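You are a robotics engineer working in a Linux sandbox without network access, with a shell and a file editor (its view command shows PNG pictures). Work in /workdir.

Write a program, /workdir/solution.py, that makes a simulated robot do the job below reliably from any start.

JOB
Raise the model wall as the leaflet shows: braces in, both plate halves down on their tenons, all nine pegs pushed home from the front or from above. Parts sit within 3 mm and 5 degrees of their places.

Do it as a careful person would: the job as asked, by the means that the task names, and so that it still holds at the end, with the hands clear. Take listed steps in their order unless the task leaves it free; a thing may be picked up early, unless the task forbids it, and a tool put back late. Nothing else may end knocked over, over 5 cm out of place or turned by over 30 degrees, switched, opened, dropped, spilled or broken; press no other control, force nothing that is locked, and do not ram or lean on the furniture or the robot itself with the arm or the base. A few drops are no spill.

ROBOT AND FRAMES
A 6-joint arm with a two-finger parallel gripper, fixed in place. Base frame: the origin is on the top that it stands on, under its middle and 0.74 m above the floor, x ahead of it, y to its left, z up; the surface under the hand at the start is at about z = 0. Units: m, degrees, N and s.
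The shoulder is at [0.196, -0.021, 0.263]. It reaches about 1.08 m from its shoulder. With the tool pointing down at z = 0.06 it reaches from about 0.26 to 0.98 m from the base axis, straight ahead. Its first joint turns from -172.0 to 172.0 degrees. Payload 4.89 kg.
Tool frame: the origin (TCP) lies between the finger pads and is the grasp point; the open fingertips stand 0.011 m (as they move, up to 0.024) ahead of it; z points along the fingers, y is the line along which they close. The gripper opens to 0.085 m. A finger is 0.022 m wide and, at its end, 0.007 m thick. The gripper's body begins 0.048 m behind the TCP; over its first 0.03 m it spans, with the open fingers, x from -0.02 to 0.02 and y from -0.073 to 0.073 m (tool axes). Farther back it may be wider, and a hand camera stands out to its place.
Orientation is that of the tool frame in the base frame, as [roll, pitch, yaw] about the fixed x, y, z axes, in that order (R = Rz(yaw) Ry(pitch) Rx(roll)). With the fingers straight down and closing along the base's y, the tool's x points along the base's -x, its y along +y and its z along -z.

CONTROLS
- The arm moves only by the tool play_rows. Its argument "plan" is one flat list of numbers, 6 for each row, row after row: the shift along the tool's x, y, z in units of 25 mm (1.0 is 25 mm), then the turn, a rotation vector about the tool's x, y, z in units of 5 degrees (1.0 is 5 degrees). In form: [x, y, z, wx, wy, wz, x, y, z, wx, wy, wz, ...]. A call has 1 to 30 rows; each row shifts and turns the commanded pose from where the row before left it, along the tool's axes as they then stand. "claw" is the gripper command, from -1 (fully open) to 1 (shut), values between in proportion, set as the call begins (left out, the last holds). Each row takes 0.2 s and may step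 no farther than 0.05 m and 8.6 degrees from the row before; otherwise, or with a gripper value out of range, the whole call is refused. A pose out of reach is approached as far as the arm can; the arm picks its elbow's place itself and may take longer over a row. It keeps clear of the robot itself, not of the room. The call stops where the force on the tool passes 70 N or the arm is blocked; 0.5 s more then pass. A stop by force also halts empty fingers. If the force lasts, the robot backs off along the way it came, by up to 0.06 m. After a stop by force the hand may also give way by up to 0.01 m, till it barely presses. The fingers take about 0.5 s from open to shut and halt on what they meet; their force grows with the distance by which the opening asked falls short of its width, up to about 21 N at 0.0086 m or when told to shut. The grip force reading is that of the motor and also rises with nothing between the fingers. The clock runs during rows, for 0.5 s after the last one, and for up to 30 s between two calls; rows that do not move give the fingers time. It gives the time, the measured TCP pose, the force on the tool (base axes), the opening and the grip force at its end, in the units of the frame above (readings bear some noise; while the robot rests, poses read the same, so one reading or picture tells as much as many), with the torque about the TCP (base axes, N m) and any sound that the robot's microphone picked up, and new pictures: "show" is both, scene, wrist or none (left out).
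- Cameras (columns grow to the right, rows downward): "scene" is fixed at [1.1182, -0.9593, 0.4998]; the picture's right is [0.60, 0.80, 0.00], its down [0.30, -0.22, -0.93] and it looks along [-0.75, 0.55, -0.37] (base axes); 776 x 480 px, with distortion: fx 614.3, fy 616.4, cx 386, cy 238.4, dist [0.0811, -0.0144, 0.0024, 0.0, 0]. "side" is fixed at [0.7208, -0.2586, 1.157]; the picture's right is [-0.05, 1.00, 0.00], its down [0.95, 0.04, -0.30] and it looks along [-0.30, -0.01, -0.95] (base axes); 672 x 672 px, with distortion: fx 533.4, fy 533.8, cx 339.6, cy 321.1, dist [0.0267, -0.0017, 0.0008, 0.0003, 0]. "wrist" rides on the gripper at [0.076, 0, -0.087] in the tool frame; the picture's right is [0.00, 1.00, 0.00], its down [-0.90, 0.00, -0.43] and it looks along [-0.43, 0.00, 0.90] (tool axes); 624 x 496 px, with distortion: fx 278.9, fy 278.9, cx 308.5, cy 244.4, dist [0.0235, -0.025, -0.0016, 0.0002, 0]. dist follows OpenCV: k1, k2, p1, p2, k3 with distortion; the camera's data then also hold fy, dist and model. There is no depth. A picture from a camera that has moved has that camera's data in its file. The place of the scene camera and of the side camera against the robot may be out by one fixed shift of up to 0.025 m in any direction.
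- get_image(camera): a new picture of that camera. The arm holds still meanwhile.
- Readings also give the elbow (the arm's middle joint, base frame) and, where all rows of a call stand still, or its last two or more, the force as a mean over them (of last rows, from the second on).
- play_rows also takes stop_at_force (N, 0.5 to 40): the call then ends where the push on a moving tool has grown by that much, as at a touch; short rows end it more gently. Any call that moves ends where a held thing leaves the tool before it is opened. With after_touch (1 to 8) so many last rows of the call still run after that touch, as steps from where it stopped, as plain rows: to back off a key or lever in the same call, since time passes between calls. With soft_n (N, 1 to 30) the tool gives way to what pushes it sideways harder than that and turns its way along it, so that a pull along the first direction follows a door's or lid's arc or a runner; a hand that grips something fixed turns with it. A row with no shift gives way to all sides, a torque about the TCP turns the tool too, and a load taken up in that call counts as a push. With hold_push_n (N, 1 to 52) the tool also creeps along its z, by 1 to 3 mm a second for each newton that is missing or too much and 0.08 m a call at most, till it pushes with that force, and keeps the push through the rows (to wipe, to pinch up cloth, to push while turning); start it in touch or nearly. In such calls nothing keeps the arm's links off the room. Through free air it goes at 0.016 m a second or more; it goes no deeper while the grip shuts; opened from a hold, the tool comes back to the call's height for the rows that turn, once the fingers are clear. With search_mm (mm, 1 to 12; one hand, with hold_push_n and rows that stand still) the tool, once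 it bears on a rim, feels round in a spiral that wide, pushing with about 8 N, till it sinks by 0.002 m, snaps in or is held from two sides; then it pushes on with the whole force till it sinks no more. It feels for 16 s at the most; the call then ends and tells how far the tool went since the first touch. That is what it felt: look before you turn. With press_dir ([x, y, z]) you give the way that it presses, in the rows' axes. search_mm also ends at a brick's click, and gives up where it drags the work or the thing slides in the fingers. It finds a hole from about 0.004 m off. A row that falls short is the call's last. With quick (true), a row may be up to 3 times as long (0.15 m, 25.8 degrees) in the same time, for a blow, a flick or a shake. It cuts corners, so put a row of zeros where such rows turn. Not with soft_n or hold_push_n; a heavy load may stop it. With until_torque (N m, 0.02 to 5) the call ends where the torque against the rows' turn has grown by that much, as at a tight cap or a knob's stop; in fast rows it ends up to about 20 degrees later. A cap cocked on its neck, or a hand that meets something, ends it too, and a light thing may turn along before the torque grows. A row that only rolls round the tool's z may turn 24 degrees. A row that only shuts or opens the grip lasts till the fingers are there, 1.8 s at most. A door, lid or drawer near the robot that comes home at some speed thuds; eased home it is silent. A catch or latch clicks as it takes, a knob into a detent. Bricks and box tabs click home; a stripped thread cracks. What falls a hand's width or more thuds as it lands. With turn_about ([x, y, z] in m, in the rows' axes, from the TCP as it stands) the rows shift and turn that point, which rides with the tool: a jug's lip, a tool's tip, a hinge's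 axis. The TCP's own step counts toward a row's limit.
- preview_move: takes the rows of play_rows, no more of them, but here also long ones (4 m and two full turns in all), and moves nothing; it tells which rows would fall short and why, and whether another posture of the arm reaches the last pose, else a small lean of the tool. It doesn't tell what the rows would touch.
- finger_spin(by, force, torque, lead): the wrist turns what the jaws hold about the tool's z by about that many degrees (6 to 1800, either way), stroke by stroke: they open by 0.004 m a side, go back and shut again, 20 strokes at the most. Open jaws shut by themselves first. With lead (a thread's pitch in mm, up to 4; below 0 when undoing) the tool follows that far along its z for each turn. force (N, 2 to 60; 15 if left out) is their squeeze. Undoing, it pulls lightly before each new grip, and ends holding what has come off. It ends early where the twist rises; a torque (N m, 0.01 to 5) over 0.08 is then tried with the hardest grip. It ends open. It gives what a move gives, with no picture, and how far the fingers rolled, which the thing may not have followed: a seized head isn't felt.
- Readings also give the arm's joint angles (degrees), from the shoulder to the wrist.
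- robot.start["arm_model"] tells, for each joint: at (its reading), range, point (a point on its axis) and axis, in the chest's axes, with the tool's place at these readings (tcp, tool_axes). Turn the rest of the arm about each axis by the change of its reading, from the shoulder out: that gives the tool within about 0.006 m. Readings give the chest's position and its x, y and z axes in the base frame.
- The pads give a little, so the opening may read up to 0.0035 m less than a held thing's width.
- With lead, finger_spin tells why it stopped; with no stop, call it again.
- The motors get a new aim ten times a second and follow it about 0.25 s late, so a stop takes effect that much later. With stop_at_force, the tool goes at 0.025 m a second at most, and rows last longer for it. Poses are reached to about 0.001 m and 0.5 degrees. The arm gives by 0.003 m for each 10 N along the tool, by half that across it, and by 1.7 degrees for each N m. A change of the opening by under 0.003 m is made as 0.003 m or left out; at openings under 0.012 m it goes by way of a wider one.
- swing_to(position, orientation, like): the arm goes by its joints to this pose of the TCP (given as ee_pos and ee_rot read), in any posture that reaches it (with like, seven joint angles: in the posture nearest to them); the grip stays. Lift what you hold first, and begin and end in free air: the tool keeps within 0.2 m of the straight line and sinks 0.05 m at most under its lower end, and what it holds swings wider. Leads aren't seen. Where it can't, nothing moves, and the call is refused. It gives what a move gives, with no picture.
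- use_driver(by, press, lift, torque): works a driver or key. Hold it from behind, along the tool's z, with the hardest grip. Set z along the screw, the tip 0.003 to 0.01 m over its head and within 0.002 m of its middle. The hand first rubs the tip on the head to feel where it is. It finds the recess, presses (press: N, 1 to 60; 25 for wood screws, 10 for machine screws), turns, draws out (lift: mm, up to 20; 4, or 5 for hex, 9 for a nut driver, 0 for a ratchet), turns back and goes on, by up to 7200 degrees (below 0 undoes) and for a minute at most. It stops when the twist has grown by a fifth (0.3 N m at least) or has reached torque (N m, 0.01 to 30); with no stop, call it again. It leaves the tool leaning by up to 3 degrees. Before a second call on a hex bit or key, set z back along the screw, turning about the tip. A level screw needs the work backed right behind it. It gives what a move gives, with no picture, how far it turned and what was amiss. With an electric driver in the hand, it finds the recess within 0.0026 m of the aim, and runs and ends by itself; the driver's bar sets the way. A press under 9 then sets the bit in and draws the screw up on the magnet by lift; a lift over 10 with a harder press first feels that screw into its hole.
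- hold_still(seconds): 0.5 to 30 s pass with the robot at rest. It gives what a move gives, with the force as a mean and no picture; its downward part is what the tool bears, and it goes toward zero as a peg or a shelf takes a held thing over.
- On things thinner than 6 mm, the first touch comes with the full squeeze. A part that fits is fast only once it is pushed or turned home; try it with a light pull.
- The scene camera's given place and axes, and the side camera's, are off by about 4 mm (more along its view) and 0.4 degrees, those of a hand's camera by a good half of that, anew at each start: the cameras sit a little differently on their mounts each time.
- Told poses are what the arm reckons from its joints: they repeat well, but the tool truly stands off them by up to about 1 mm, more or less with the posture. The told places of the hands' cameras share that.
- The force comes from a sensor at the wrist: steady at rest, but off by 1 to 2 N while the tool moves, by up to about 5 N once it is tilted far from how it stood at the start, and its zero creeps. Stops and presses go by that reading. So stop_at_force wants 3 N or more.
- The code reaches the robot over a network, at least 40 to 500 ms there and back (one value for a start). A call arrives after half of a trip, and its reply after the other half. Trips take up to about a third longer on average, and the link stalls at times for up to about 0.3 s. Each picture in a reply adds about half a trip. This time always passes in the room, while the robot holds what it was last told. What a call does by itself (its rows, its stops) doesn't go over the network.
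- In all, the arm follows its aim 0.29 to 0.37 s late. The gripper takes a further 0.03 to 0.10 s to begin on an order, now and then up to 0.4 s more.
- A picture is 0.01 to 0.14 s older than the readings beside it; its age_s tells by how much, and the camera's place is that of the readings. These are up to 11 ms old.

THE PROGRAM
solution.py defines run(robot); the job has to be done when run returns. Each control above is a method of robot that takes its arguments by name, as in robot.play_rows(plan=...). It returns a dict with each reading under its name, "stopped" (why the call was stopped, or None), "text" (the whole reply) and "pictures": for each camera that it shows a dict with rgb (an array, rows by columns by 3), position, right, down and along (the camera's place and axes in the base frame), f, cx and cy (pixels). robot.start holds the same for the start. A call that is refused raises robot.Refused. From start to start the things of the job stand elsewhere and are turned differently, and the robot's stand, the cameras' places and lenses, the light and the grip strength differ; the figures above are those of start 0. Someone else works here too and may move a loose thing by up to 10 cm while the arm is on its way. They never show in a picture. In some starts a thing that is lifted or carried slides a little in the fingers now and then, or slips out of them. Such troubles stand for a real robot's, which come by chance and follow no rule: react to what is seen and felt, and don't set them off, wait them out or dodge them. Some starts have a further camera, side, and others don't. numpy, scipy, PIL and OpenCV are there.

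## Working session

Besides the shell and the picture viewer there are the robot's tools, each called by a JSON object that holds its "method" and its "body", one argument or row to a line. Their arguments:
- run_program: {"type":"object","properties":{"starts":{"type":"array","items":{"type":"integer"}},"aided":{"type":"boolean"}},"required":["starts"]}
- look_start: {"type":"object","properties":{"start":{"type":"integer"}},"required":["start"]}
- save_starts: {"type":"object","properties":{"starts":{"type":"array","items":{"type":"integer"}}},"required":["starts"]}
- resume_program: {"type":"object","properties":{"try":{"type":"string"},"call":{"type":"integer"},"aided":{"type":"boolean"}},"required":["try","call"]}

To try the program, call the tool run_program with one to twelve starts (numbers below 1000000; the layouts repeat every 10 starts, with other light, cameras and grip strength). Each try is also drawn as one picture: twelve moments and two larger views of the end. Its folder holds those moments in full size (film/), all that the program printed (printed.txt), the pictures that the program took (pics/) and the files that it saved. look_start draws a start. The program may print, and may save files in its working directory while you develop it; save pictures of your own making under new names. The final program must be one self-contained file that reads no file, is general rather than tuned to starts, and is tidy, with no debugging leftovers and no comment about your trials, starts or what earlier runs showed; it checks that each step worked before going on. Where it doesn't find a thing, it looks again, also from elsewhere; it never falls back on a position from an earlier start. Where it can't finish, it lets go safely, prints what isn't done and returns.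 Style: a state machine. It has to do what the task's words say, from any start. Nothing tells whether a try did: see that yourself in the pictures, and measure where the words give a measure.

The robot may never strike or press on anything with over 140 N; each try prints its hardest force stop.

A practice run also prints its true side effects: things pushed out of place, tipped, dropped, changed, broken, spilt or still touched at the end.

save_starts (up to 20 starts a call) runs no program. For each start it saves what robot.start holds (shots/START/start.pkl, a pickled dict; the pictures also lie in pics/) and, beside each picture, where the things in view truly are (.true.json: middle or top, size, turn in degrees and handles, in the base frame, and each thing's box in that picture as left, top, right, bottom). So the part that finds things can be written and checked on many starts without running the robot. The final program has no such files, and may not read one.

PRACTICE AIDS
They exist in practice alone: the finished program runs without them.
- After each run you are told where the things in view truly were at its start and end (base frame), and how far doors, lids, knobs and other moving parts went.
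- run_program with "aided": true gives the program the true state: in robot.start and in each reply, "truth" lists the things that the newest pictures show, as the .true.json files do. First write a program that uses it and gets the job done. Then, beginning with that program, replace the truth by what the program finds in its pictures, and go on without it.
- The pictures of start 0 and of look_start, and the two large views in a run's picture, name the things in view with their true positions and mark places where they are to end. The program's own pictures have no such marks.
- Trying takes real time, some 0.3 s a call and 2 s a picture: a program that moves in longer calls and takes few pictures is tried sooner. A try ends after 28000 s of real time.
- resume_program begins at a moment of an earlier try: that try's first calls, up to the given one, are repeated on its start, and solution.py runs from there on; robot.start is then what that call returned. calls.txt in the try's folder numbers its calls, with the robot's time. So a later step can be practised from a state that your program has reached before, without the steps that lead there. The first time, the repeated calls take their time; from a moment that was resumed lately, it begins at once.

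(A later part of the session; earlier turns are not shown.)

```bash
cd /workdir && cat build.sh && wc -l src/*.py dev/*.py && cat dev/hooks.py && cat dev/ex7.py
```

```text
#!/bin/bash
# usage: build.sh [extra dev files]
cd /workdir; cat src/[0-9]*.py "$@" > solution.py; cat src/[0-9]*.py > dev/lib.py; python3 -m py_compile solution.py
    80 src/10_geometry.py
   174 src/20_shapes.py
    43 src/30_hand.py
   278 src/40_vision.py
    99 src/45_finder.py
    74 src/50_kinematics.py
   141 src/60_room.py
   155 src/65_plan.py
    70 src/70_arm.py
   115 src/80_bench.py
    37 dev/base.py
    15 dev/ex1.py
    31 dev/ex2.py
    26 dev/ex3.py
    24 dev/ex4.py
     9 dev/ex5.py
    14 dev/ex6.py
    83 dev/ex7.py
    19 dev/geo.py
    41 dev/hooks.py
  1229 dev/lib.py
    19 dev/m1.py
    15 dev/m2.py
    17 dev/m3.py
    27 dev/m4.py
    15 dev/m5.py
   183 dev/meas.py
    11 dev/mont.py
    13 dev/t1.py
    19 dev/t2.py
    16 dev/t3.py
     9 dev/t4.py
    16 dev/t5.py
    13 dev/t6.py
    12 dev/t7.py
    14 dev/t8.py
    40 dev/util.py
  3196 total

# ---- dev hooks
import pickle, time
np.set_printoptions(precision=2, suppress=True, linewidth=200)
LOG = []
_View_init = View.__init__
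def _vi(self, picture, camera, opening):
    _View_init(self, picture, camera, opening)
    self.number = len(LOG); LOG.append(1)
    pickle.dump(dict(picture=picture, told=camera.told, mount=camera.mount, opening=opening), open('view%03d.pkl' % self.number, 'wb'))
View.__init__ = _vi
def six(T):
    return np.concatenate([T[:3, 3] / MM, rotvec(T) / DEG])
import io
CALLS = [0]
class Counting:
    def __init__(s, r): s.r = r; s.start = r.start; s.Refused = r.Refused
    def __getattr__(s, n):
        f = getattr(s.r, n)
        def g(**k):
            CALLS[0] += 1
            return f(**k)
        return g
def _registry():
    return [SILL, BLOCK, LOWER, UPPER, POST, BRACE, PEG, STAND, LEAFLET] + [g for s in (POST, BRACE, PEG, LOWER, UPPER) for g in GRIPS[s]]
def checkpoint(obj):
    reg = {id(o): k for k, o in enumerate(_registry())}
    class P(pickle.Pickler):
        def persistent_id(s, o): return 'robot' if isinstance(o, Counting) else reg.get(id(o))
    P(open('state%04d.pkl' % CALLS[0], 'wb')).dump(obj)
def restore(path, robot):
    reg = _registry()
    class U(pickle.Unpickler):
        def persistent_load(s, k): return robot if k == 'robot' else reg[k]
        def find_class(s, m, n): return globals()[n] if n in globals() and 'numpy' not in m else super().find_class(m, n)
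    CALLS[0] = int(path[-8:-4])
    return U(open(path, 'rb')).load()
def save_fit(name, views, things):
    reg = _registry()
    pickle.dump(([v.number for v in views], [(reg.index(t.shape), t.pose, t.held) for t in things]), open('fit%03d_%s.pkl' % (views[-1].number, name), 'wb'))
def gx(g): return '%s s%.2f n%d e%s' % (g.x / np.repeat([MM, DEG], 3), g.support, g.samples, g.error / np.repeat([MM, DEG], 3))

def job(b, h, places):
    arm, room, part, place = b.arm, b.room, h.part, h.place
    arm.grip(h.opening)
    view = b.travel(part.pose @ h.grip.taking @ shift(z=-0.06))
    if part.shape is PEG:
        pegs = [t for t in room.things if t.shape is PEG and t not in b.built]
        g = b.fit([b.block] + pegs, [view], pose(part.centre), (2, 2, 1.5, 0.2, 0.2, 1))
    else:
        g = b.fit([part], [view], pose(part.centre), (2, 2, 1.5, 0.2, 0.2, 1))
    print(place.name, 'lying', gx(g)); save_fit('lying', [view], room.things)
    goal = part.pose @ h.grip.taking
    s = arm.play(line(arm.aim, goal, 0.005), stop_at_force=6)
    e = inverse(arm.tool) @ goal
    f0 = arm.force
    arm.grip(0)
    print(' approach', s, six(e), 'width', arm.opening, arm.reply['gripper_force'], arm.force - f0)
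    part.pose, part.held, room.held = shift(e[0, 3], 0, e[2, 3]) @ inverse(h.grip.pose) @ inverse(h.symmetry), True, part
    s = arm.play(line(arm.aim, moved(arm.aim, 0.06 * EZ), 0.005), stop_at_force=25)
    view = arm.look()
    print(' held', s, gx(b.fit_load([view])), arm.force - f0); save_fit('held', [view], room.things)
    R = b.wall[:3, :3]; way = R @ place.way
    seat = b.wall @ place.seat
    stand = moved(seat @ inverse(part.pose), -(place.travel + 0.012) * way)
    peeks = {BRACE: [-0.045 * place.way], LOWER: [(0, -.055, .01)], UPPER: [(0, -.055, .01)]}.get(part.shape, [])
    views = [b.travel(moved(stand, R @ p)) for p in peeks]
    views.append(arm.look(line(arm.aim, stand, 0.015)) if peeks else b.travel(stand))
    print(' load', gx(b.fit_load(views)))
    print(' wall', gx(b.fit_wall(views, apply(place.seat, part.shape.centre))))
    D = b.sill.pose
    for host in place.hosts:
        t = host.part
        g = b.fit([t], views, t.pose, (.4, .4, .4, .5, .5, .5), search=False)
        print('  host', gx(g), six(inverse(b.sill.pose @ host.seat) @ t.pose))
    save_fit('stand', views, room.things)
    if len(place.hosts) == 1:
        D = place.hosts[0].part.pose @ inverse(place.hosts[0].seat)
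    elif place.hosts:
        tops = [np.array([x.seat[0, 3] + (0.03 * -x.way[0] if x.shape is BRACE else 0), 0, 0.2]) for x in place.hosts if x.shape is not LOWER]
        offs = np.array([apply(inverse(D) @ x.part.pose @ inverse(x.seat), p) - p for x, p in zip(place.hosts, tops)])
        print('  tops', offs.ravel() / MM)
        D = D @ pose(offs.mean(0) * (1, 1, 0) + (0.0005 * (part.shape is UPPER), 0, 0))
    goal = D @ place.seat @ inverse(part.pose)
    way = D[:3, :3] @ place.way
    entry = place.travel + (0.003 if part.shape is UPPER else 0)
    arm.settle(moved(goal, -(entry + 0.003) * way))
    def state():
        return np.concatenate([R.T @ (arm.tool[:3, 3] - goal[:3, 3]) / MM, R.T @ (arm.force - f0)]).round(1)
    f0 = arm.force; print(' at entry', state(), rotvec(arm.tool @ inverse(goal)) / DEG)
    for k in range(int((entry + 0.003 + 0.007) / 0.002)):
        s = arm.play(line(arm.aim, moved(arm.aim, 0.002 * way), 0.002))
        if np.linalg.norm(arm.force - f0) > 1.5 or k % 4 == 0: print('   ', state(), s or '')
        if np.linalg.norm(arm.force - f0) > 22: break
    depth = -(arm.tool[:3, 3] - goal[:3, 3]) @ way
    view = arm.look()
    print(' load', gx(b.fit_load([view])), 'depth', depth / MM); save_fit('in', [view], room.things)
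    if depth > place.travel * 0.7: raise Trouble('stuck')
    arm.play(line(arm.aim, arm.tool, 0.002))
    part.pose, part.held, room.held = arm.tool @ part.pose, False, None
    arm.grip(h.grip.width + 0.008)
    view = arm.look(line(arm.aim, arm.aim @ shift(z=-0.05), 0.01))
    b.built.append(part); place.part = part; place.home = True
    b.fit_wall([view], apply(place.seat, part.shape.centre))
    g = b.fit([part], [view], part.pose, (1, 1, 1, 1, 1, 1))
    print(' after', gx(g), six(inverse(b.sill.pose @ place.seat) @ part.pose)); save_fit('after', [view], room.things)

def run(robot):
    robot = Counting(robot)
    if RESUME:
        b, places = restore(RESUME, robot)
    else:
        b = Bench(robot); b.survey(); places = leaflet()
    planner = Planner(b.room, b.wall)
    for n in range(JOBS):
        checkpoint((b, places))
        todo = [p for p in places if not p.home]
        if not todo: break
        parts = [t for t in b.room.things if t.shape is todo[0].shape and t not in b.built]
        h = planner.first([p for p in todo if p.shape is POST], parts) if todo[0].shape is POST else planner.best(todo[0], parts)
        job(b, h, places)
    checkpoint((b, places))
RESUME = None
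JOBS = 5
```

```bash
cd /workdir && cat src/0*.py 2>/dev/null; cat src/10_geometry.py src/20_shapes.py src/30_hand.py
```

```text
import itertools

import cv2
import numpy as np
from scipy.spatial import ConvexHull
from scipy.spatial.transform import Rotation

MM = 0.001
DEG = np.pi / 180
EX, EY, EZ = np.eye(3)


# ---------------------------------------------------------------- poses

def unit(v):
    v = np.asarray(v, float)
    return v / (np.linalg.norm(v, axis=-1, keepdims=True) + 1e-12)


def pose(position=(0, 0, 0), rotation=None):
    T = np.eye(4)
    T[:3, 3] = position
    if rotation is not None:
        T[:3, :3] = rotation
    return T


def shift(x=0.0, y=0.0, z=0.0):
    return pose((x, y, z))


def spin(rotvec):
    return cv2.Rodrigues(np.asarray(rotvec, float).reshape(3, 1))[0]


def turn(axis, degrees):
    return pose(rotation=spin(np.asarray(axis) * degrees * DEG))


def twist(x):
    return pose(x[:3], spin(x[3:]))


def rotvec(T):
    return Rotation.from_matrix(T[:3, :3]).as_rotvec()


def inverse(T):
    return pose(-T[:3, :3].T @ T[:3, 3], T[:3, :3].T)


def apply(T, points):
    return points @ T[:3, :3].T + T[:3, 3]


def moved(T, offset):
    return pose(T[:3, 3] + offset, T[:3, :3])


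def axes(z, x):
    """The rotation with this z axis whose x axis is nearest to x."""
    z = unit(z)
    x = unit(x - z * (z @ x))
    return np.column_stack([x, np.cross(z, x), z])


def apart(A, B):
    """Distance (m) and angle (degrees) between two poses."""
    cosine = (np.trace(A[:3, :3].T @ B[:3, :3]) - 1) / 2
    return np.linalg.norm(A[:3, 3] - B[:3, 3]), np.arccos(np.clip(cosine, -1, 1)) / DEG


def line(A, B, step, angle=7.0):
    """Evenly spaced poses from after A up to B."""
    distance, degrees = apart(A, B)
    count = int(max(1, np.ceil(distance / step), np.ceil(degrees / angle)))
    rotation = rotvec(inverse(A) @ B)
    return [pose(A[:3, 3] + s * (B[:3, 3] - A[:3, 3]), A[:3, :3] @ spin(s * rotation))
            for s in np.arange(1, count + 1) / count]


# ---------------------------------------------------------------- the kit's shapes
# The wall's frame: x to the right as seen from the front, y to the back, z up,
# with the origin on the bench under the middle post. Drawings are in mm.

def rectangle(centre, u, v):
    return [np.asarray(centre, float) + a * u + b * v for a, b in ((-1, -1), (1, -1), (1, 1), (-1, 1))]


def ring(centre, u, v, diameter, sides=12):
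    angles = (np.arange(sides) + 0.5) * 2 * np.pi / sides
    radius = diameter / 2 / np.cos(np.pi / sides)
    return [np.asarray(centre, float) + radius * (np.cos(a) * u + np.sin(a) * v) for a in angles]


def box(x0, x1, y0, y1, z0, z1):
    return [[(x0, y0, z), (x1, y0, z), (x1, y1, z), (x0, y1, z)] for z in (z0, z1)]


def tenon(root, along, u, v, length, width, thickness, chamfer, side_chamfer):
    sections = ((0, 0, 0), (length - chamfer, 0, 0), (length, chamfer, side_chamfer))
    return [rectangle(root + s * along, (width / 2 - a) * u, (thickness / 2 - b) * v) for s, a, b in sections]


def hull_planes(points):
    planes = ConvexHull(points).equations
    return planes[np.unique(np.round(planes, 5) + 0.0, axis=0, return_index=True)[1]]


class Shape:
    """Convex solids, each a stack of sections, and the rims of the holes in their faces.

    It keeps sample points on the edges (to be matched with pictures) and on the faces.
    """

    BEVEL = 0.65 * MM

    def __init__(self, solids, rims=(), bevelled=0, rounded=(), step=2 * MM):
        solids = [np.array(s, float) * MM for s in solids]
        self.solids = [s.reshape(-1, 3) for s in solids]
        self.corners = np.vstack(self.solids)
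        self.hulls = [hull_planes(corners) for corners in self.solids]
        self.centre = (self.corners.min(0) + self.corners.max(0)) / 2
        self.half = self.corners.max(0) - self.centre
        self.radius = np.linalg.norm(self.corners - self.centre, axis=1).max()
        edges = []
        for k, solid in enumerate(solids):
            pairs = [(a, b) for section in solid for a, b in zip(section, np.roll(section, 1, 0))]
            pairs += list(zip(solid[:-1].reshape(-1, 3), solid[1:].reshape(-1, 3)))
            for a, b in pairs:
                planes = self.hulls[k]
                n1, n2 = planes[np.argsort(-(planes[:, :3] @ (a + b) / 2 + planes[:, 3]))[:2], :3]
                edges.append((a, b, n1, n2, self.BEVEL * (k < bevelled), False, k in rounded))
        for rim in rims:
            rim = np.array(rim, float) * MM
            for a, b in zip(rim, np.roll(rim, 1, 0)):
                inward = unit(rim.mean(0) - (a + b) / 2)
                edges.append((a, b, inward, inward, 0.0, True, False))
        self._sample_edges(edges, step)
        self.outline = np.vstack([self.corners, self.point[~self.rim][::4]])

    def depth(self, points):
        """How far points lie outside the shape, at least (below zero inside)."""
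        return np.min([(points @ h[:, :3].T + h[:, 3]).max(-1) for h in self.hulls], axis=0)

    def _sample_edges(self, edges, step):
        rows = []
        for number, (a, b, *rest) in enumerate(edges):
            count = max(1, int(np.linalg.norm(b - a) / step))
            rows += [(a + (i + 0.5) / count * (b - a), unit(b - a), number * 100 + i // 12, *rest)
                     for i in range(count)]
        point, tangent, group, n1, n2, bevel, rim, smooth = map(np.array, zip(*rows))
        u = unit(np.cross(tangent, (0.31, 0.57, 0.76)))
        v = np.cross(tangent, u)
        filled = sum(self.depth(point + 0.2 * MM * (np.cos(a) * u + np.sin(a) * v)) < 1e-6
                     for a in np.arange(24) * np.pi / 12 + 0.0123)
        keep = rim | (filled < 11) | (smooth & (filled < 14))
        self.point, self.tangent, self.group = point[keep], tangent[keep], group[keep]
        self.n1, self.n2, self.bevel = n1[keep], n2[keep], bevel[keep]
        self.rim, self.smooth = rim[keep], (smooth & ((n1 * n2).sum(1) > 0.9))[keep]

    def hides(self, points, eye):
        """Which of the points can't be seen from the eye (all in the shape's frame)."""
        hidden = np.zeros(len(points), bool)
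        sight = eye - points
        along = np.clip(((self.centre - points) * sight).sum(1) / (sight * sight).sum(1), 0, 1)
        near = np.flatnonzero(np.linalg.norm(points + along[:, None] * sight - self.centre, axis=1) < self.radius)
        for hull in self.hulls if len(near) else ():
            height = points[near] @ hull[:, :3].T + hull[:, 3] + 0.03 * MM
            slope = sight[near] @ hull[:, :3].T
            crossing = -height / np.where(np.abs(slope) < 1e-12, 1e-12, slope)
            enter = np.where(slope <= -1e-12, crossing, 0).max(1)
            leave = np.where(slope > -1e-12, crossing, 1).min(1)
            hidden[near] |= np.maximum(enter, 0) < np.minimum(leave, 1)
        return hidden


POSTS_X = (-215, 0, 235)
SILL_TOP, POST_HEIGHT, PLATE_HEIGHT, HALF_DEPTH = 44, 144, 48, 22
POST_WIDTH, BRACE_RUN = 40, 60
PEG_HOLE_Z, LAP_PEG_X = 10.5, 34
LOWER_HOLES_X, UPPER_HOLES_X = (-215, -135, -80, 0), (80, 155, 235)
BLOCK_TOP, BLOCK_PITCH = 50, 40
PEG_HEAD, PEG_SHANK = 18, 44


def sill_shape():
    rims = [rectangle((x, 0, SILL_TOP), 15.3 * EX, 8.25 * EY) for x in POSTS_X]
    return Shape([box(-247, 267, -22, 22, 12, SILL_TOP), box(-265, 285, -50, 50, 0, 12)], rims, bevelled=2)


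def post_shape():
    solids = [box(-20, 20, -22, 22, 0, POST_HEIGHT),
              tenon(0 * EZ, -EZ, EX, EY, 26, 30.1, 16.1, 1.5, 1.5),
              tenon(POST_HEIGHT * EZ, EZ, EX, EY, 21, 30.1, 12.1, 2, 2)]
    rims = [rectangle((s * 20, 0, POST_HEIGHT - BRACE_RUN), 5.2 * EY, 12.05 * EZ) for s in (-1, 1)]
    rims += [ring((0, s * 6.05, POST_HEIGHT + PEG_HOLE_Z), EX, EZ, 7.6) for s in (-1, 1)]
    return Shape(solids, rims, bevelled=1)


def brace_shape():
    """x runs along the brace, y points to its long side and z goes through its holes."""
    half = BRACE_RUN / np.sqrt(2)
    solids = [[[(10.5 - half, -10.5, z), (half - 10.5, -10.5, z), (half + 10.5, 10.5, z), (-half - 10.5, 10.5, z)]
               for z in (-9, 9)]]
    rims = []
    for s in (-1, 1):
        root, along, across = s * half * EX, unit((s, -1, 0)), unit((s, 1, 0))
        solids.append(tenon(root, along, across, EZ, 18.5, 24.1, 10.1, 1.5, 0))
        rims += [ring(root + 10.4 * along + z * EZ, EX, EY, 7.6) for z in (-5.05, 5.05)]
    return Shape(solids, rims, bevelled=1)


def side_holes(places):
    return [ring((x, s * HALF_DEPTH, PEG_HOLE_Z), EX, EZ, 7.1) for x in places for s in (-1, 1)]


def lower_plate_shape():
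    rims = side_holes(LOWER_HOLES_X) + [rectangle((0, 0, 24), 15.3 * EX, 6.3 * EY)]
    rims += [ring((s * LAP_PEG_X, 0, 24), EX, EY, 7.5) for s in (-1, 1)]
    return Shape([box(-247, -50.2, -22, 22, 0, 48), box(-50.2, 50, -22, 22, 0, 24)], rims, bevelled=1)


def upper_plate_shape():
    rims = side_holes(UPPER_HOLES_X) + [ring((s * LAP_PEG_X, 0, 48), EX, EY, 7.5) for s in (-1, 1)]
    return Shape([box(50.2, 267, -22, 22, 0, 48), box(-50, 50.2, -22, 22, 24, 48)], rims, bevelled=2)


def peg_shape():
    """z runs from the tip to the head; the origin is under the head."""
    head = [ring(z * EZ, EX, EY, width, 8) for z, width in ((0, 12.8), (PEG_HEAD - 1, 12.8))]
    shank = [ring(z * EZ, EX, EY, width, 24) for z, width in ((-PEG_SHANK, 4), (4 - PEG_SHANK, 7), (0, 7))]
    return Shape([head, shank], rounded=(1,), step=1.2 * MM)


SILL, POST, BRACE, PEG = sill_shape(), post_shape(), brace_shape(), peg_shape()
LOWER, UPPER = lower_plate_shape(), upper_plate_shape()
BLOCK = Shape([box(-60, 60, -60, 60, 0, BLOCK_TOP)], bevelled=1)


class Thing:
    """A shape and its pose: in the base frame, or in the tool's frame while it is held."""

    def __init__(self, shape, T, held=False):
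        self.shape, self.pose, self.held = shape, T, held
        self.misses = []

    def at(self, tool):
        return tool @ self.pose if self.held else self.pose

    @property
    def centre(self):
        return apply(self.pose, self.shape.centre)


# ---------------------------------------------------------------- the hand's shape (tool frame)

FULL_OPENING = 85 * MM
FITTINGS = [box(58, 98, -16, 16, -122, -80), box(-62, -30, -18, 18, -130, -82)]


def fingertip(opening):
    """How far the fingertips stand ahead of the TCP."""
    return np.sqrt((57.15 * MM) ** 2 - (opening / 2 - 5 * MM) ** 2) - 32.4 * MM


def hand_solids(opening):
    """Convex pieces (mm) that enclose the gripper; the two pads come first."""
    w, tip = opening / 2 / MM, fingertip(opening) / MM
    elbow_y, elbow_z = w + 25.5, tip - 90

    def section(half_x, y0, y1, z):
        return [(-half_x, y0, z), (half_x, y0, z), (half_x, y1, z), (-half_x, y1, z)]

    finger = [[section(11, w, w + 6.5, tip), section(11, w, w + 6.5, tip - 37.5)],
              [section(7, w + 6.5, w + 12, tip - 6), section(8, w + 6.5, w + 14, tip - 40)],
              [section(13, w + 2, w + 14, tip - 38), section(13, w + 1.5, w + 14.5, tip - 46),
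               section(18, 6, 20, -77)],
              [section(13, w + 8, w + 31, tip - 39), section(14, w + 8, w + 32, tip - 50),
               section(14, 25, max(elbow_y + 3, 63), min(elbow_z, -76)), section(14, 25, max(elbow_y, 50), -98)]]
    solids = [[[(x, s * y, z) for x, y, z in part] for part in solid] for solid in finger for s in (-1, 1)]
    solids.append([section(18, -32, 32, -58), section(37, -38, 38, -92), section(38, -38, 38, -150)])
    return solids


def hand_points(opening):
    """Points all over the gripper and its camera."""
    points = []
    for k, solid in enumerate(np.array(s, float) * MM for s in hand_solids(opening) + FITTINGS):
        spacing = (6 if k < 4 else 12) * MM
        for near, far in zip(solid, solid[1:]):
            count = int(np.ceil(np.linalg.norm(far - near, axis=1).max() / spacing))
            for section in np.linspace(near, far, count + 1):
                for a, b in zip(section, np.roll(section, 1, 0)):
                    points += list(np.linspace(a, b, int(np.ceil(np.linalg.norm(b - a) / (1.8 * spacing))), endpoint=False))
    return np.array(points)
```

```bash
cd /workdir && cat src/40_vision.py src/45_finder.py
```

```text
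# ---------------------------------------------------------------- pictures and edge fitting

def camera_pose(picture):
    rotation = np.column_stack([picture["right"], picture["down"], picture["along"]])
    return pose(picture["position"], Rotation.from_matrix(rotation).as_matrix())


def lookup(image, pixels, interpolation=cv2.INTER_LINEAR):
    pixels = np.asarray(pixels, np.float32)
    grid = pixels if pixels.ndim == 3 else pixels[:, None]
    values = cv2.remap(image, grid[..., 0], grid[..., 1], interpolation, borderMode=cv2.BORDER_REPLICATE)
    return values if pixels.ndim == 3 else values[:, 0]


class HandCamera:
    """Where the camera sits on the tool: as it is told, and as calibrated."""

    def __init__(self, told):
        self.told, self.mount = told, told.copy()


class View:
    """One picture of the hand's camera."""

    def __init__(self, picture, camera, opening):
        self.image = picture["rgb"].astype(np.float32)
        self.lens = {key: picture[key] for key in ("f", "fy", "cx", "cy", "dist")}
        self.camera, self.opening = camera, opening
        self.tool = camera_pose(picture) @ inverse(camera.told)
        self.open_area = np.pad(np.ones(np.array(self.image.shape[:2]) - 8, np.uint8), 4)
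        self.open_area = self.without([apply(self.tool, np.reshape(s, (-1, 3)) * MM) for s in hand_solids(opening)])

    @property
    def eye(self):
        return self.tool @ self.camera.mount

    def pixels(self, local):
        """Where points, given in the camera's frame, appear."""
        depth = np.maximum(local[..., 2], 1e-3)
        x, y = np.clip(local[..., 0] / depth, -1.45, 1.45), np.clip(local[..., 1] / depth, -1.2, 1.2)
        k1, k2, p1, p2, k3 = self.lens["dist"]
        r = np.minimum(x * x + y * y, 2.4)
        gain = 1 + r * (k1 + r * (k2 + r * k3))
        return np.stack([self.lens["f"] * (x * gain + 2 * p1 * x * y + p2 * (r + 2 * x * x)) + self.lens["cx"],
                         self.lens["fy"] * (y * gain + 2 * p2 * x * y + p1 * (r + 2 * y * y)) + self.lens["cy"]], -1)

    def project(self, points):
        return self.pixels(apply(inverse(self.eye), points))

    def without(self, solids):
        """The open part of the picture, less what these convex solids (their corners) cover."""
        area = self.open_area.copy()
        for corners in solids:
            local = apply(inverse(self.eye), np.linspace(corners[:, None], corners[None], 5).reshape(-1, 3))
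            local = local[local[:, 2] > 10 * MM]
            if len(local):
                cv2.fillConvexPoly(area, cv2.convexHull(np.round(self.pixels(local)).astype(np.int32)), 0)
        return cv2.erode(area, np.ones((5, 5), np.uint8))

    def sees(self, points, things):
        """Which of the points (base frame) lie in the picture and are hidden by none of the things."""
        seen = lookup(self.open_area, self.project(points), cv2.INTER_NEAREST) > 0
        seen &= apply(inverse(self.eye), points)[:, 2] > 30 * MM
        for thing in things:
            index = np.flatnonzero(seen)
            if len(index):
                back = inverse(thing.at(self.tool))
                seen[index] = ~thing.shape.hides(apply(back, points[index]), apply(back, self.eye[:3, 3]))
        return seen

    def worth(self, thing):
        """How well the view shows a thing: whole and near is best."""
        points = apply(thing.at(self.tool), thing.shape.outline)
        return self.sees(points, ()).mean() ** 2 / np.linalg.norm(points.mean(0) - self.eye[:3, 3])

    def profiles(self, pixels, normals, reach):
        """The colour steps met along each normal, every half pixel: offsets, sizes and signed brightness."""
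        offsets = np.arange(-reach - 1, reach + 1.1, 0.5)
        across = pixels[:, None] + offsets[None, :, None] * normals[:, None]
        tangents = normals[:, None, ::-1] * (-1, 1)
        colour = sum(lookup(self.image, across + s * tangents, cv2.INTER_CUBIC) for s in (-1.3, 0, 1.3)) / 3
        step = colour[:, 2:] - colour[:, :-2]
        gain = np.sqrt(130 / (colour.mean((1, 2)) + 25))[:, None]
        return offsets[1:-1], np.linalg.norm(step, axis=2) * gain, step.mean(2)


class Edges:
    """The edge samples of a thing that a view should show."""

    def __init__(self, thing, view, things, farthest):
        shape, T = thing.shape, thing.at(view.tool)
        sight = apply(inverse(T), view.eye[:3, 3]) - shape.point
        distance = np.linalg.norm(sight, axis=1)
        sight = unit(sight)
        facing1, facing2 = (shape.n1 * sight).sum(1), (shape.n2 * sight).sum(1)
        crease = facing1 * facing2 > 0
        points = apply(T, shape.point)
        usable = (distance < farthest) & (points[:, 2] > 2 * MM) & ~(shape.smooth & crease)
        usable &= np.abs((shape.tangent * sight).sum(1)) < 0.97
        index = np.flatnonzero(usable)
        if len(index):
            index = index[view.sees(points[index], [thing] + [t for t in things if t is not thing])]
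        self.thing, self.view, self.count = thing, view, len(index)
        if not self.count:
            return
        self.point, self.rim, self.crease = shape.point[index], shape.rim[index], crease[index]
        pixels = view.project(points[index])

        def heading(directions):
            return view.project(points[index] + 0.5 * MM * directions[index] @ T[:3, :3].T) - pixels

        along = unit(heading(shape.tangent))
        self.normal = along[:, ::-1] * (-1, 1)
        n1, n2 = shape.n1, shape.n2
        cosine = (n1 * n2).sum(1, keepdims=True)
        on_face1, on_face2 = unit(cosine * n1 - n2), unit(cosine * n2 - n1)
        side1 = (heading(np.where(shape.rim[:, None], n1, on_face1)) * self.normal).sum(1)
        side2 = (heading(on_face2) * self.normal).sum(1)
        self.side = np.sign(side1)
        self.outer1 = np.abs(side1) < np.abs(side2)
        bevel = shape.bevel[index, None]
        self.bevel1, self.bevel2 = bevel * on_face1[index], bevel * on_face2[index]
        gaps = (pixels[None] - pixels[:, None]).astype(np.float32)
        over = np.abs(np.einsum("ijk,ik->ij", gaps, self.normal.astype(np.float32)))
        beside = np.abs(np.einsum("ijk,ik->ij", gaps, along.astype(np.float32)))
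        crowded = ((over > 0.5) & (over < 2.4) & (beside < 2.5) & (np.abs(along @ along.T) > 0.95)).any(1)
        groups, members, sizes = np.unique(shape.group[index], return_inverse=True, return_counts=True)
        self.share = np.where(crowded & ~self.rim, 0.1, 1.0) / (0.3 ** 2 + sizes[members] * 0.1 ** 2)

    def steps(self, reach):
        """The model's points in the base frame, and the picture's edges around them."""
        points = apply(self.thing.at(self.view.tool), self.point)
        offsets, size, rise = self.view.profiles(self.view.project(points), self.normal, reach)
        peak = np.zeros(size.shape, bool)
        peak[:, 1:-1] = (size[:, 1:-1] >= size[:, :-2]) & (size[:, 1:-1] > size[:, 2:])
        darker1 = rise * self.side[:, None] < 0
        peak &= darker1 | ~self.rim[:, None]
        return points, offsets, size, darker1, peak * np.clip((size - 4) / 18, 0, 1)

    def gradient(self, points):
        """Pixels along the normal for each metre that a point moves."""
        here = self.view.project(points)
        return np.stack([((self.view.project(points + 1e-4 * e) - here) * self.normal).sum(1) for e in np.eye(3)], 1) / 1e-4

    def match(self, reach):
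        """Points, gradients, how far the nearest edge is (pixels), and how clear it is (0 to 1)."""
        points, offsets, size, darker1, clear = self.steps(reach)
        best = (clear * np.exp(-(offsets / reach) ** 2)).argmax(1).clip(1, len(offsets) - 2)
        row = np.arange(self.count)
        before, top, after = size[row, best - 1], size[row, best], size[row, best + 1]
        offset = offsets[best] + 0.5 * np.clip(0.5 * (before - after) / np.minimum(before - 2 * top + after, -1e-6), -1, 1)
        gradient = self.gradient(points)
        first = np.where(self.crease, darker1[row, best], self.outer1)
        bevel = np.where(first[:, None], self.bevel1, self.bevel2) @ self.thing.at(self.view.tool)[:3, :3].T
        return points, gradient, offset - (gradient * bevel).sum(1), clear[row, best]


def leverage(frame, points, gradient):
    """Pixels for each unit of a twist in this frame."""
    local, slope = apply(inverse(frame), points), gradient @ frame[:3, :3]
    return np.hstack([slope, np.cross(local, slope)])


class Guess:
    """A pose to be refined: things that move as one, and their spread (mm, degrees) in a frame."""

    def __init__(self, things, frame, spread):
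        self.things, self.frame = things, frame
        self.spread = np.array(spread, float) * np.repeat([MM, DEG], 3)
        self.starts = [thing.pose for thing in things]
        self.x = np.zeros(6)
        self.support = self.samples = 0
        self.error = self.spread

    def set(self, x):
        self.x = x
        change = self.frame @ twist(x) @ inverse(self.frame)
        for thing, start in zip(self.things, self.starts):
            thing.pose = change @ start

    def leverage(self, view, points, gradient):
        frame = moved(self.frame, self.frame[:3, :3] @ self.x[:3])
        return leverage(view.tool @ frame if self.things[0].held else frame, points, gradient)

    def edges(self, views, things, farthest):
        found = (Edges(thing, view, things, farthest) for thing in self.things for view in views)
        return [edges for edges in found if edges.count]


def scan(guess, views, things, farthest=0.45):
    """Searches the guess's whole spread for the pose that meets most edges."""
    rng = np.random.default_rng(0)
    reach, responses, levers, weights = 20, [], [], []
    for edges in guess.edges(views, things, farthest):
        points, offsets, _, _, clear = edges.steps(reach)
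        responses.append(clear)
        levers.append(guess.leverage(edges.view, points, edges.gradient(points)))
        weights.append(edges.share * np.where(edges.rim, 1.5, 1))
    if not responses:
        return
    keep = rng.permutation(sum(map(len, weights)))[:500]
    response, lever, weight = (np.concatenate(x)[keep] for x in (responses, levers, weights))
    rows = np.arange(len(keep))[:, None]
    tries = rng.normal(size=(2500, 6)) * guess.spread * 1.2 - guess.x
    tries[0] = 0
    for blur, narrowing in ((2.2, 0.3), (1.5, 0.12), (1.0, 0.05), (0.8, 0)):
        kernel = np.exp(-0.5 * ((offsets[:, None] - offsets) / blur) ** 2)
        soft = np.pad((response[:, :, None] * kernel[None]).max(1), ((0, 0), (1, 1)))
        columns = np.clip(np.rint((lever @ tries.T - offsets[0]) * 2) + 1, 0, len(offsets) + 1).astype(int)
        score = weight @ soft[rows, columns] / weight.sum()
        score -= 0.004 * (((tries + guess.x) / guess.spread) ** 2).sum(1)
        best = tries[np.argsort(-score)[:25]]
        tries = np.vstack([best, np.repeat(best, 40, 0) + rng.normal(size=(1000, 6)) * guess.spread * narrowing])
    guess.set(guess.x + best[0])


def refine(guesses, views, things, farthest=0.45, play=0.0, free_mount=False, reaches=(3, 2.5, 2, 2)):
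    """Least squares on the edges. Each view may be out by play (m); free_mount frees the camera's mount."""
    camera = views[0].camera
    spread = np.concatenate([g.spread for g in guesses] + [np.full(3 * len(views), play + 1e-7)]
                            + [np.repeat([3 * MM, 0.3 * DEG], 3) if free_mount else np.full(6, 1e-8)])
    first_view, x = 6 * len(guesses), np.zeros(len(spread))
    x[:first_view] = np.concatenate([g.x for g in guesses])
    tools, mount = [view.tool for view in views], camera.mount
    for turn_number, reach in enumerate(reaches):
        if turn_number % 3 == 0:
            sets = [g.edges(views, things, farthest) for g in guesses]
        normal, right = np.diag(1 / spread ** 2), -x / spread ** 2
        for k, (guess, edge_sets) in enumerate(zip(guesses, sets)):
            met, total, guess.samples = np.zeros(2), np.zeros(2), 0
            for edges in edge_sets:
                points, gradient, miss, clear = edges.match(reach)
                rows = np.zeros((edges.count, len(x)))
                rows[:, 6 * k:6 * k + 6] = guess.leverage(edges.view, points, gradient)
                rows[:, -6:] = -leverage(edges.view.eye, points, gradient)
                if not edges.thing.held:
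                    column = first_view + 3 * views.index(edges.view)
                    rows[:, column:column + 3] = -gradient
                weight = edges.share * clear / (1 + (miss / (0.3 * reach)) ** 2) ** 2
                normal += rows.T @ (rows * weight[:, None])
                right += rows.T @ (weight * miss)
                shares = edges.share * np.array([~edges.rim, edges.rim])
                met += shares @ (np.minimum(2 * clear, 1) * (np.abs(miss) < 0.9))
                total += shares.sum(1)
                guess.samples += edges.count
            guess.support = (met @ (1, 3)) / (total @ (1, 3) + 1e-9)
        covariance = np.linalg.inv(normal * np.outer(spread, spread)) * np.outer(spread, spread)
        x = x + covariance @ right
        for k, guess in enumerate(guesses):
            guess.set(x[6 * k:6 * k + 6])
            guess.error = np.sqrt(np.diag(covariance)[6 * k:6 * k + 6])
        for k, (view, tool) in enumerate(zip(views, tools)):
            view.tool = moved(tool, x[first_view + 3 * k:first_view + 3 * k + 3])
        if free_mount:
            camera.mount = mount @ twist(x[-6:])
    for view, tool in zip(views, tools):
        view.tool = tool


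def calibrate(thing, views):
    """Fits the camera's mount and the pose of a thing that the views show from all sides."""
    rows, offsets = [1e-1 * np.eye(6)], [np.zeros(6)]
    for view in views:
        copy = Thing(thing.shape, thing.pose)
        guess = Guess([copy], pose(thing.centre), (4, 4, 4, 0.4, 0.4, 0.5))
        scan(guess, [view], [])
        refine([guess], [view], [])
        rows.append(guess.support ** 2 * np.hstack([np.eye(3), -view.eye[:3, :3]]))
        offsets.append(guess.support ** 2 * guess.x[:3])
    x = np.linalg.lstsq(np.vstack(rows), np.concatenate(offsets), rcond=None)[0]
    thing.pose = moved(thing.pose, x[:3])
    views[0].camera.mount = views[0].camera.mount @ pose(x[3:])
    guess = Guess([thing], pose(thing.centre), (3, 3, 1.5, 0.4, 0.4, 1))
    refine([guess], views, [], play=1.5 * MM, free_mount=True, reaches=(5, 4, 4, 3, 3, 3))
    refine([guess], views, [], play=0.3 * MM, free_mount=True)
    return guess


# ---------------------------------------------------------------- finding things on the bench

# For each shape, the sides that it can lie on.
UNDERSIDES = {SILL: [-EZ], BLOCK: [-EZ], POST: [EX, EY], BRACE: [-EZ, EY, -EY],
              LOWER: [-EZ, EZ, EY, -EY], UPPER: [-EZ, EZ, EY, -EY], PEG: [unit(EX - 0.085 * EZ), EZ]}


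def resting(shape, underside):
    """The pose of a shape that lies on this side over the origin."""
    T = pose(rotation=axes(-underside, np.roll(underside, 1)).T)
    return moved(T, -np.append(apply(T, shape.centre)[:2], apply(T, shape.corners)[:, 2].min()))


class Finder:
    """Searches a patch of the bench for wood of a given outline, then tries the edges there."""

    def __init__(self, views, known, frame, extent, cell):
        self.views, self.known, self.frame, self.cell = views, [], frame, cell
        x0, x1, y0, y1 = extent
        self.grid = np.stack(np.meshgrid(np.arange(x0, x1, cell), np.arange(y0, y1, cell), [0.0]), -1)[:, :, 0]
        # The camera flattens highlights; this undoes that.
        colours = [np.log(-np.log(1 - (cv2.GaussianBlur(view.image, (0, 0), 0.7) + 8) / 275)) for view in views]
        self.maps = [np.dstack([colour[..., :2].mean(2) - colour[..., 2], colour.mean(2)]) for colour in colours]
        self.pass_over(known)
        samples = np.concatenate([layer[np.isfinite(layer[..., 0])] for layer in self.layers(0.0)] + [[(0, 0)]])
        grey, light = np.percentile(samples[:, 0], 40), np.percentile(samples[:, 1], 65)
        # Wood is yellower than the grey bench, or else lighter.
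        self.maps = [np.clip((m[..., 0] - grey + 0.3 * np.maximum(m[..., 1] - light, 0) - 0.19) / 0.13, -1, 1).astype(np.float32)
                     for m in self.maps]

    def pass_over(self, things):
        self.known += things
        for view, values in zip(self.views, self.maps):
            values[view.without([apply(thing.at(view.tool), solid) for thing in things for solid in thing.shape.solids]) == 0] = np.nan

    def layers(self, height):
        """What each view shows over the patch at this height."""
        points = apply(self.frame, self.grid + height * EZ)
        for view, values in zip(self.views, self.maps):
            pixels = view.project(points)
            pixels[apply(inverse(view.eye), points)[..., 2] < 0.03] = 0
            yield lookup(values, pixels)

    def matches(self, shape, underside):
        """Scores and poses where the shape's cross-section fits what all views show to be wood."""
        rest = resting(shape, underside)
        top = apply(rest, shape.corners)[:, 2].max()
        height = top * {SILL: 0.2, LOWER: 0.45, PEG: 0.4}.get(shape, 0.7)
        wood = np.nan_to_num(np.fmin.reduce(list(self.layers(height)))).astype(np.float32)
        half = int((shape.radius + 0.012) / self.cell) + 1
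        across = np.arange(-half, half + 1) * self.cell
        outside = shape.depth(apply(inverse(rest), np.stack(np.meshgrid(across, across, [height]), -1)[:, :, 0]))
        inner, band = outside <= 0, (outside > 2 * MM) & (outside < 10 * MM)
        kernel = (0.55 * inner / inner.sum() - 0.45 * band / band.sum()).astype(np.float32)
        yaws = np.arange(0, 360, 3 if shape.radius > 0.14 else 6)
        scores = np.array([cv2.filter2D(wood, -1, cv2.warpAffine(kernel, cv2.getRotationMatrix2D((half, half), -float(yaw), 1),
                                                                kernel.shape), borderType=cv2.BORDER_CONSTANT) for yaw in yaws])
        found, gap = [], int(max(0.015, 0.3 * shape.radius) / self.cell)
        while len(found) < 14 and scores.max() > 0.15:
            k, row, column = np.unravel_index(scores.argmax(), scores.shape)
            found.append((scores.max(), self.frame @ pose(self.grid[row, column]) @ turn(EZ, yaws[k]) @ rest))
            scores[np.abs((yaws - yaws[k] + 180) % 360 - 180) < 25, max(row - gap, 0):row + gap, max(column - gap, 0):column + gap] = 0
        return found

    def fit(self, shape, T):
        thing = Thing(shape, T)
        guess = Guess([thing], pose(thing.centre), (4, 4, 1.5, 0.3, 0.3, min(6, 0.2 / shape.radius)))
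        views = sorted(self.views, key=lambda view: -view.worth(thing))[:3]
        scan(guess, views, self.known, farthest=1.2)
        refine([guess], views, self.known, farthest=1.2, play=1.5 * MM)
        return guess.support if guess.samples > 30 else 0.0, thing

    def find(self, shape, count=1, fallen=False):
        """Up to count things of this shape, the clearest first; fallen ones may lie on any side."""
        matches = [m for side in UNDERSIDES[shape][:None if fallen else 1] for m in self.matches(shape, side)]
        matches.sort(key=lambda match: -match[0])
        fits = []
        matches = [m for m in matches if not any(overlap(Thing(shape, m[1]), other) for other in self.known)]
        for score, T in matches[:(12 if fallen else 6) + 2 * count]:
            support, thing = self.fit(shape, T)
            if support > 0.66:
                fits.append((support + 0.3 * score, thing))
        found = []
        for _, thing in sorted(fits, key=lambda fit: -fit[0]):
            if len(found) < count and not any(overlap(thing, other) for other in found):
                found.append(thing)
        self.pass_over(found)
        return found


def overlap(a, b):
    """Whether two things would take up the same room."""
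    def sunk(a, b):
        core = np.vstack([solid.mean(0) + s * (solid - solid.mean(0)) for solid in a.shape.solids for s in (0, 0.3, 0.6)])
        return (b.shape.depth(apply(inverse(b.pose) @ a.pose, core)) < 0).mean()

    return not (a.held or b.held) and max(sunk(a, b), sunk(b, a)) > 0.2
```

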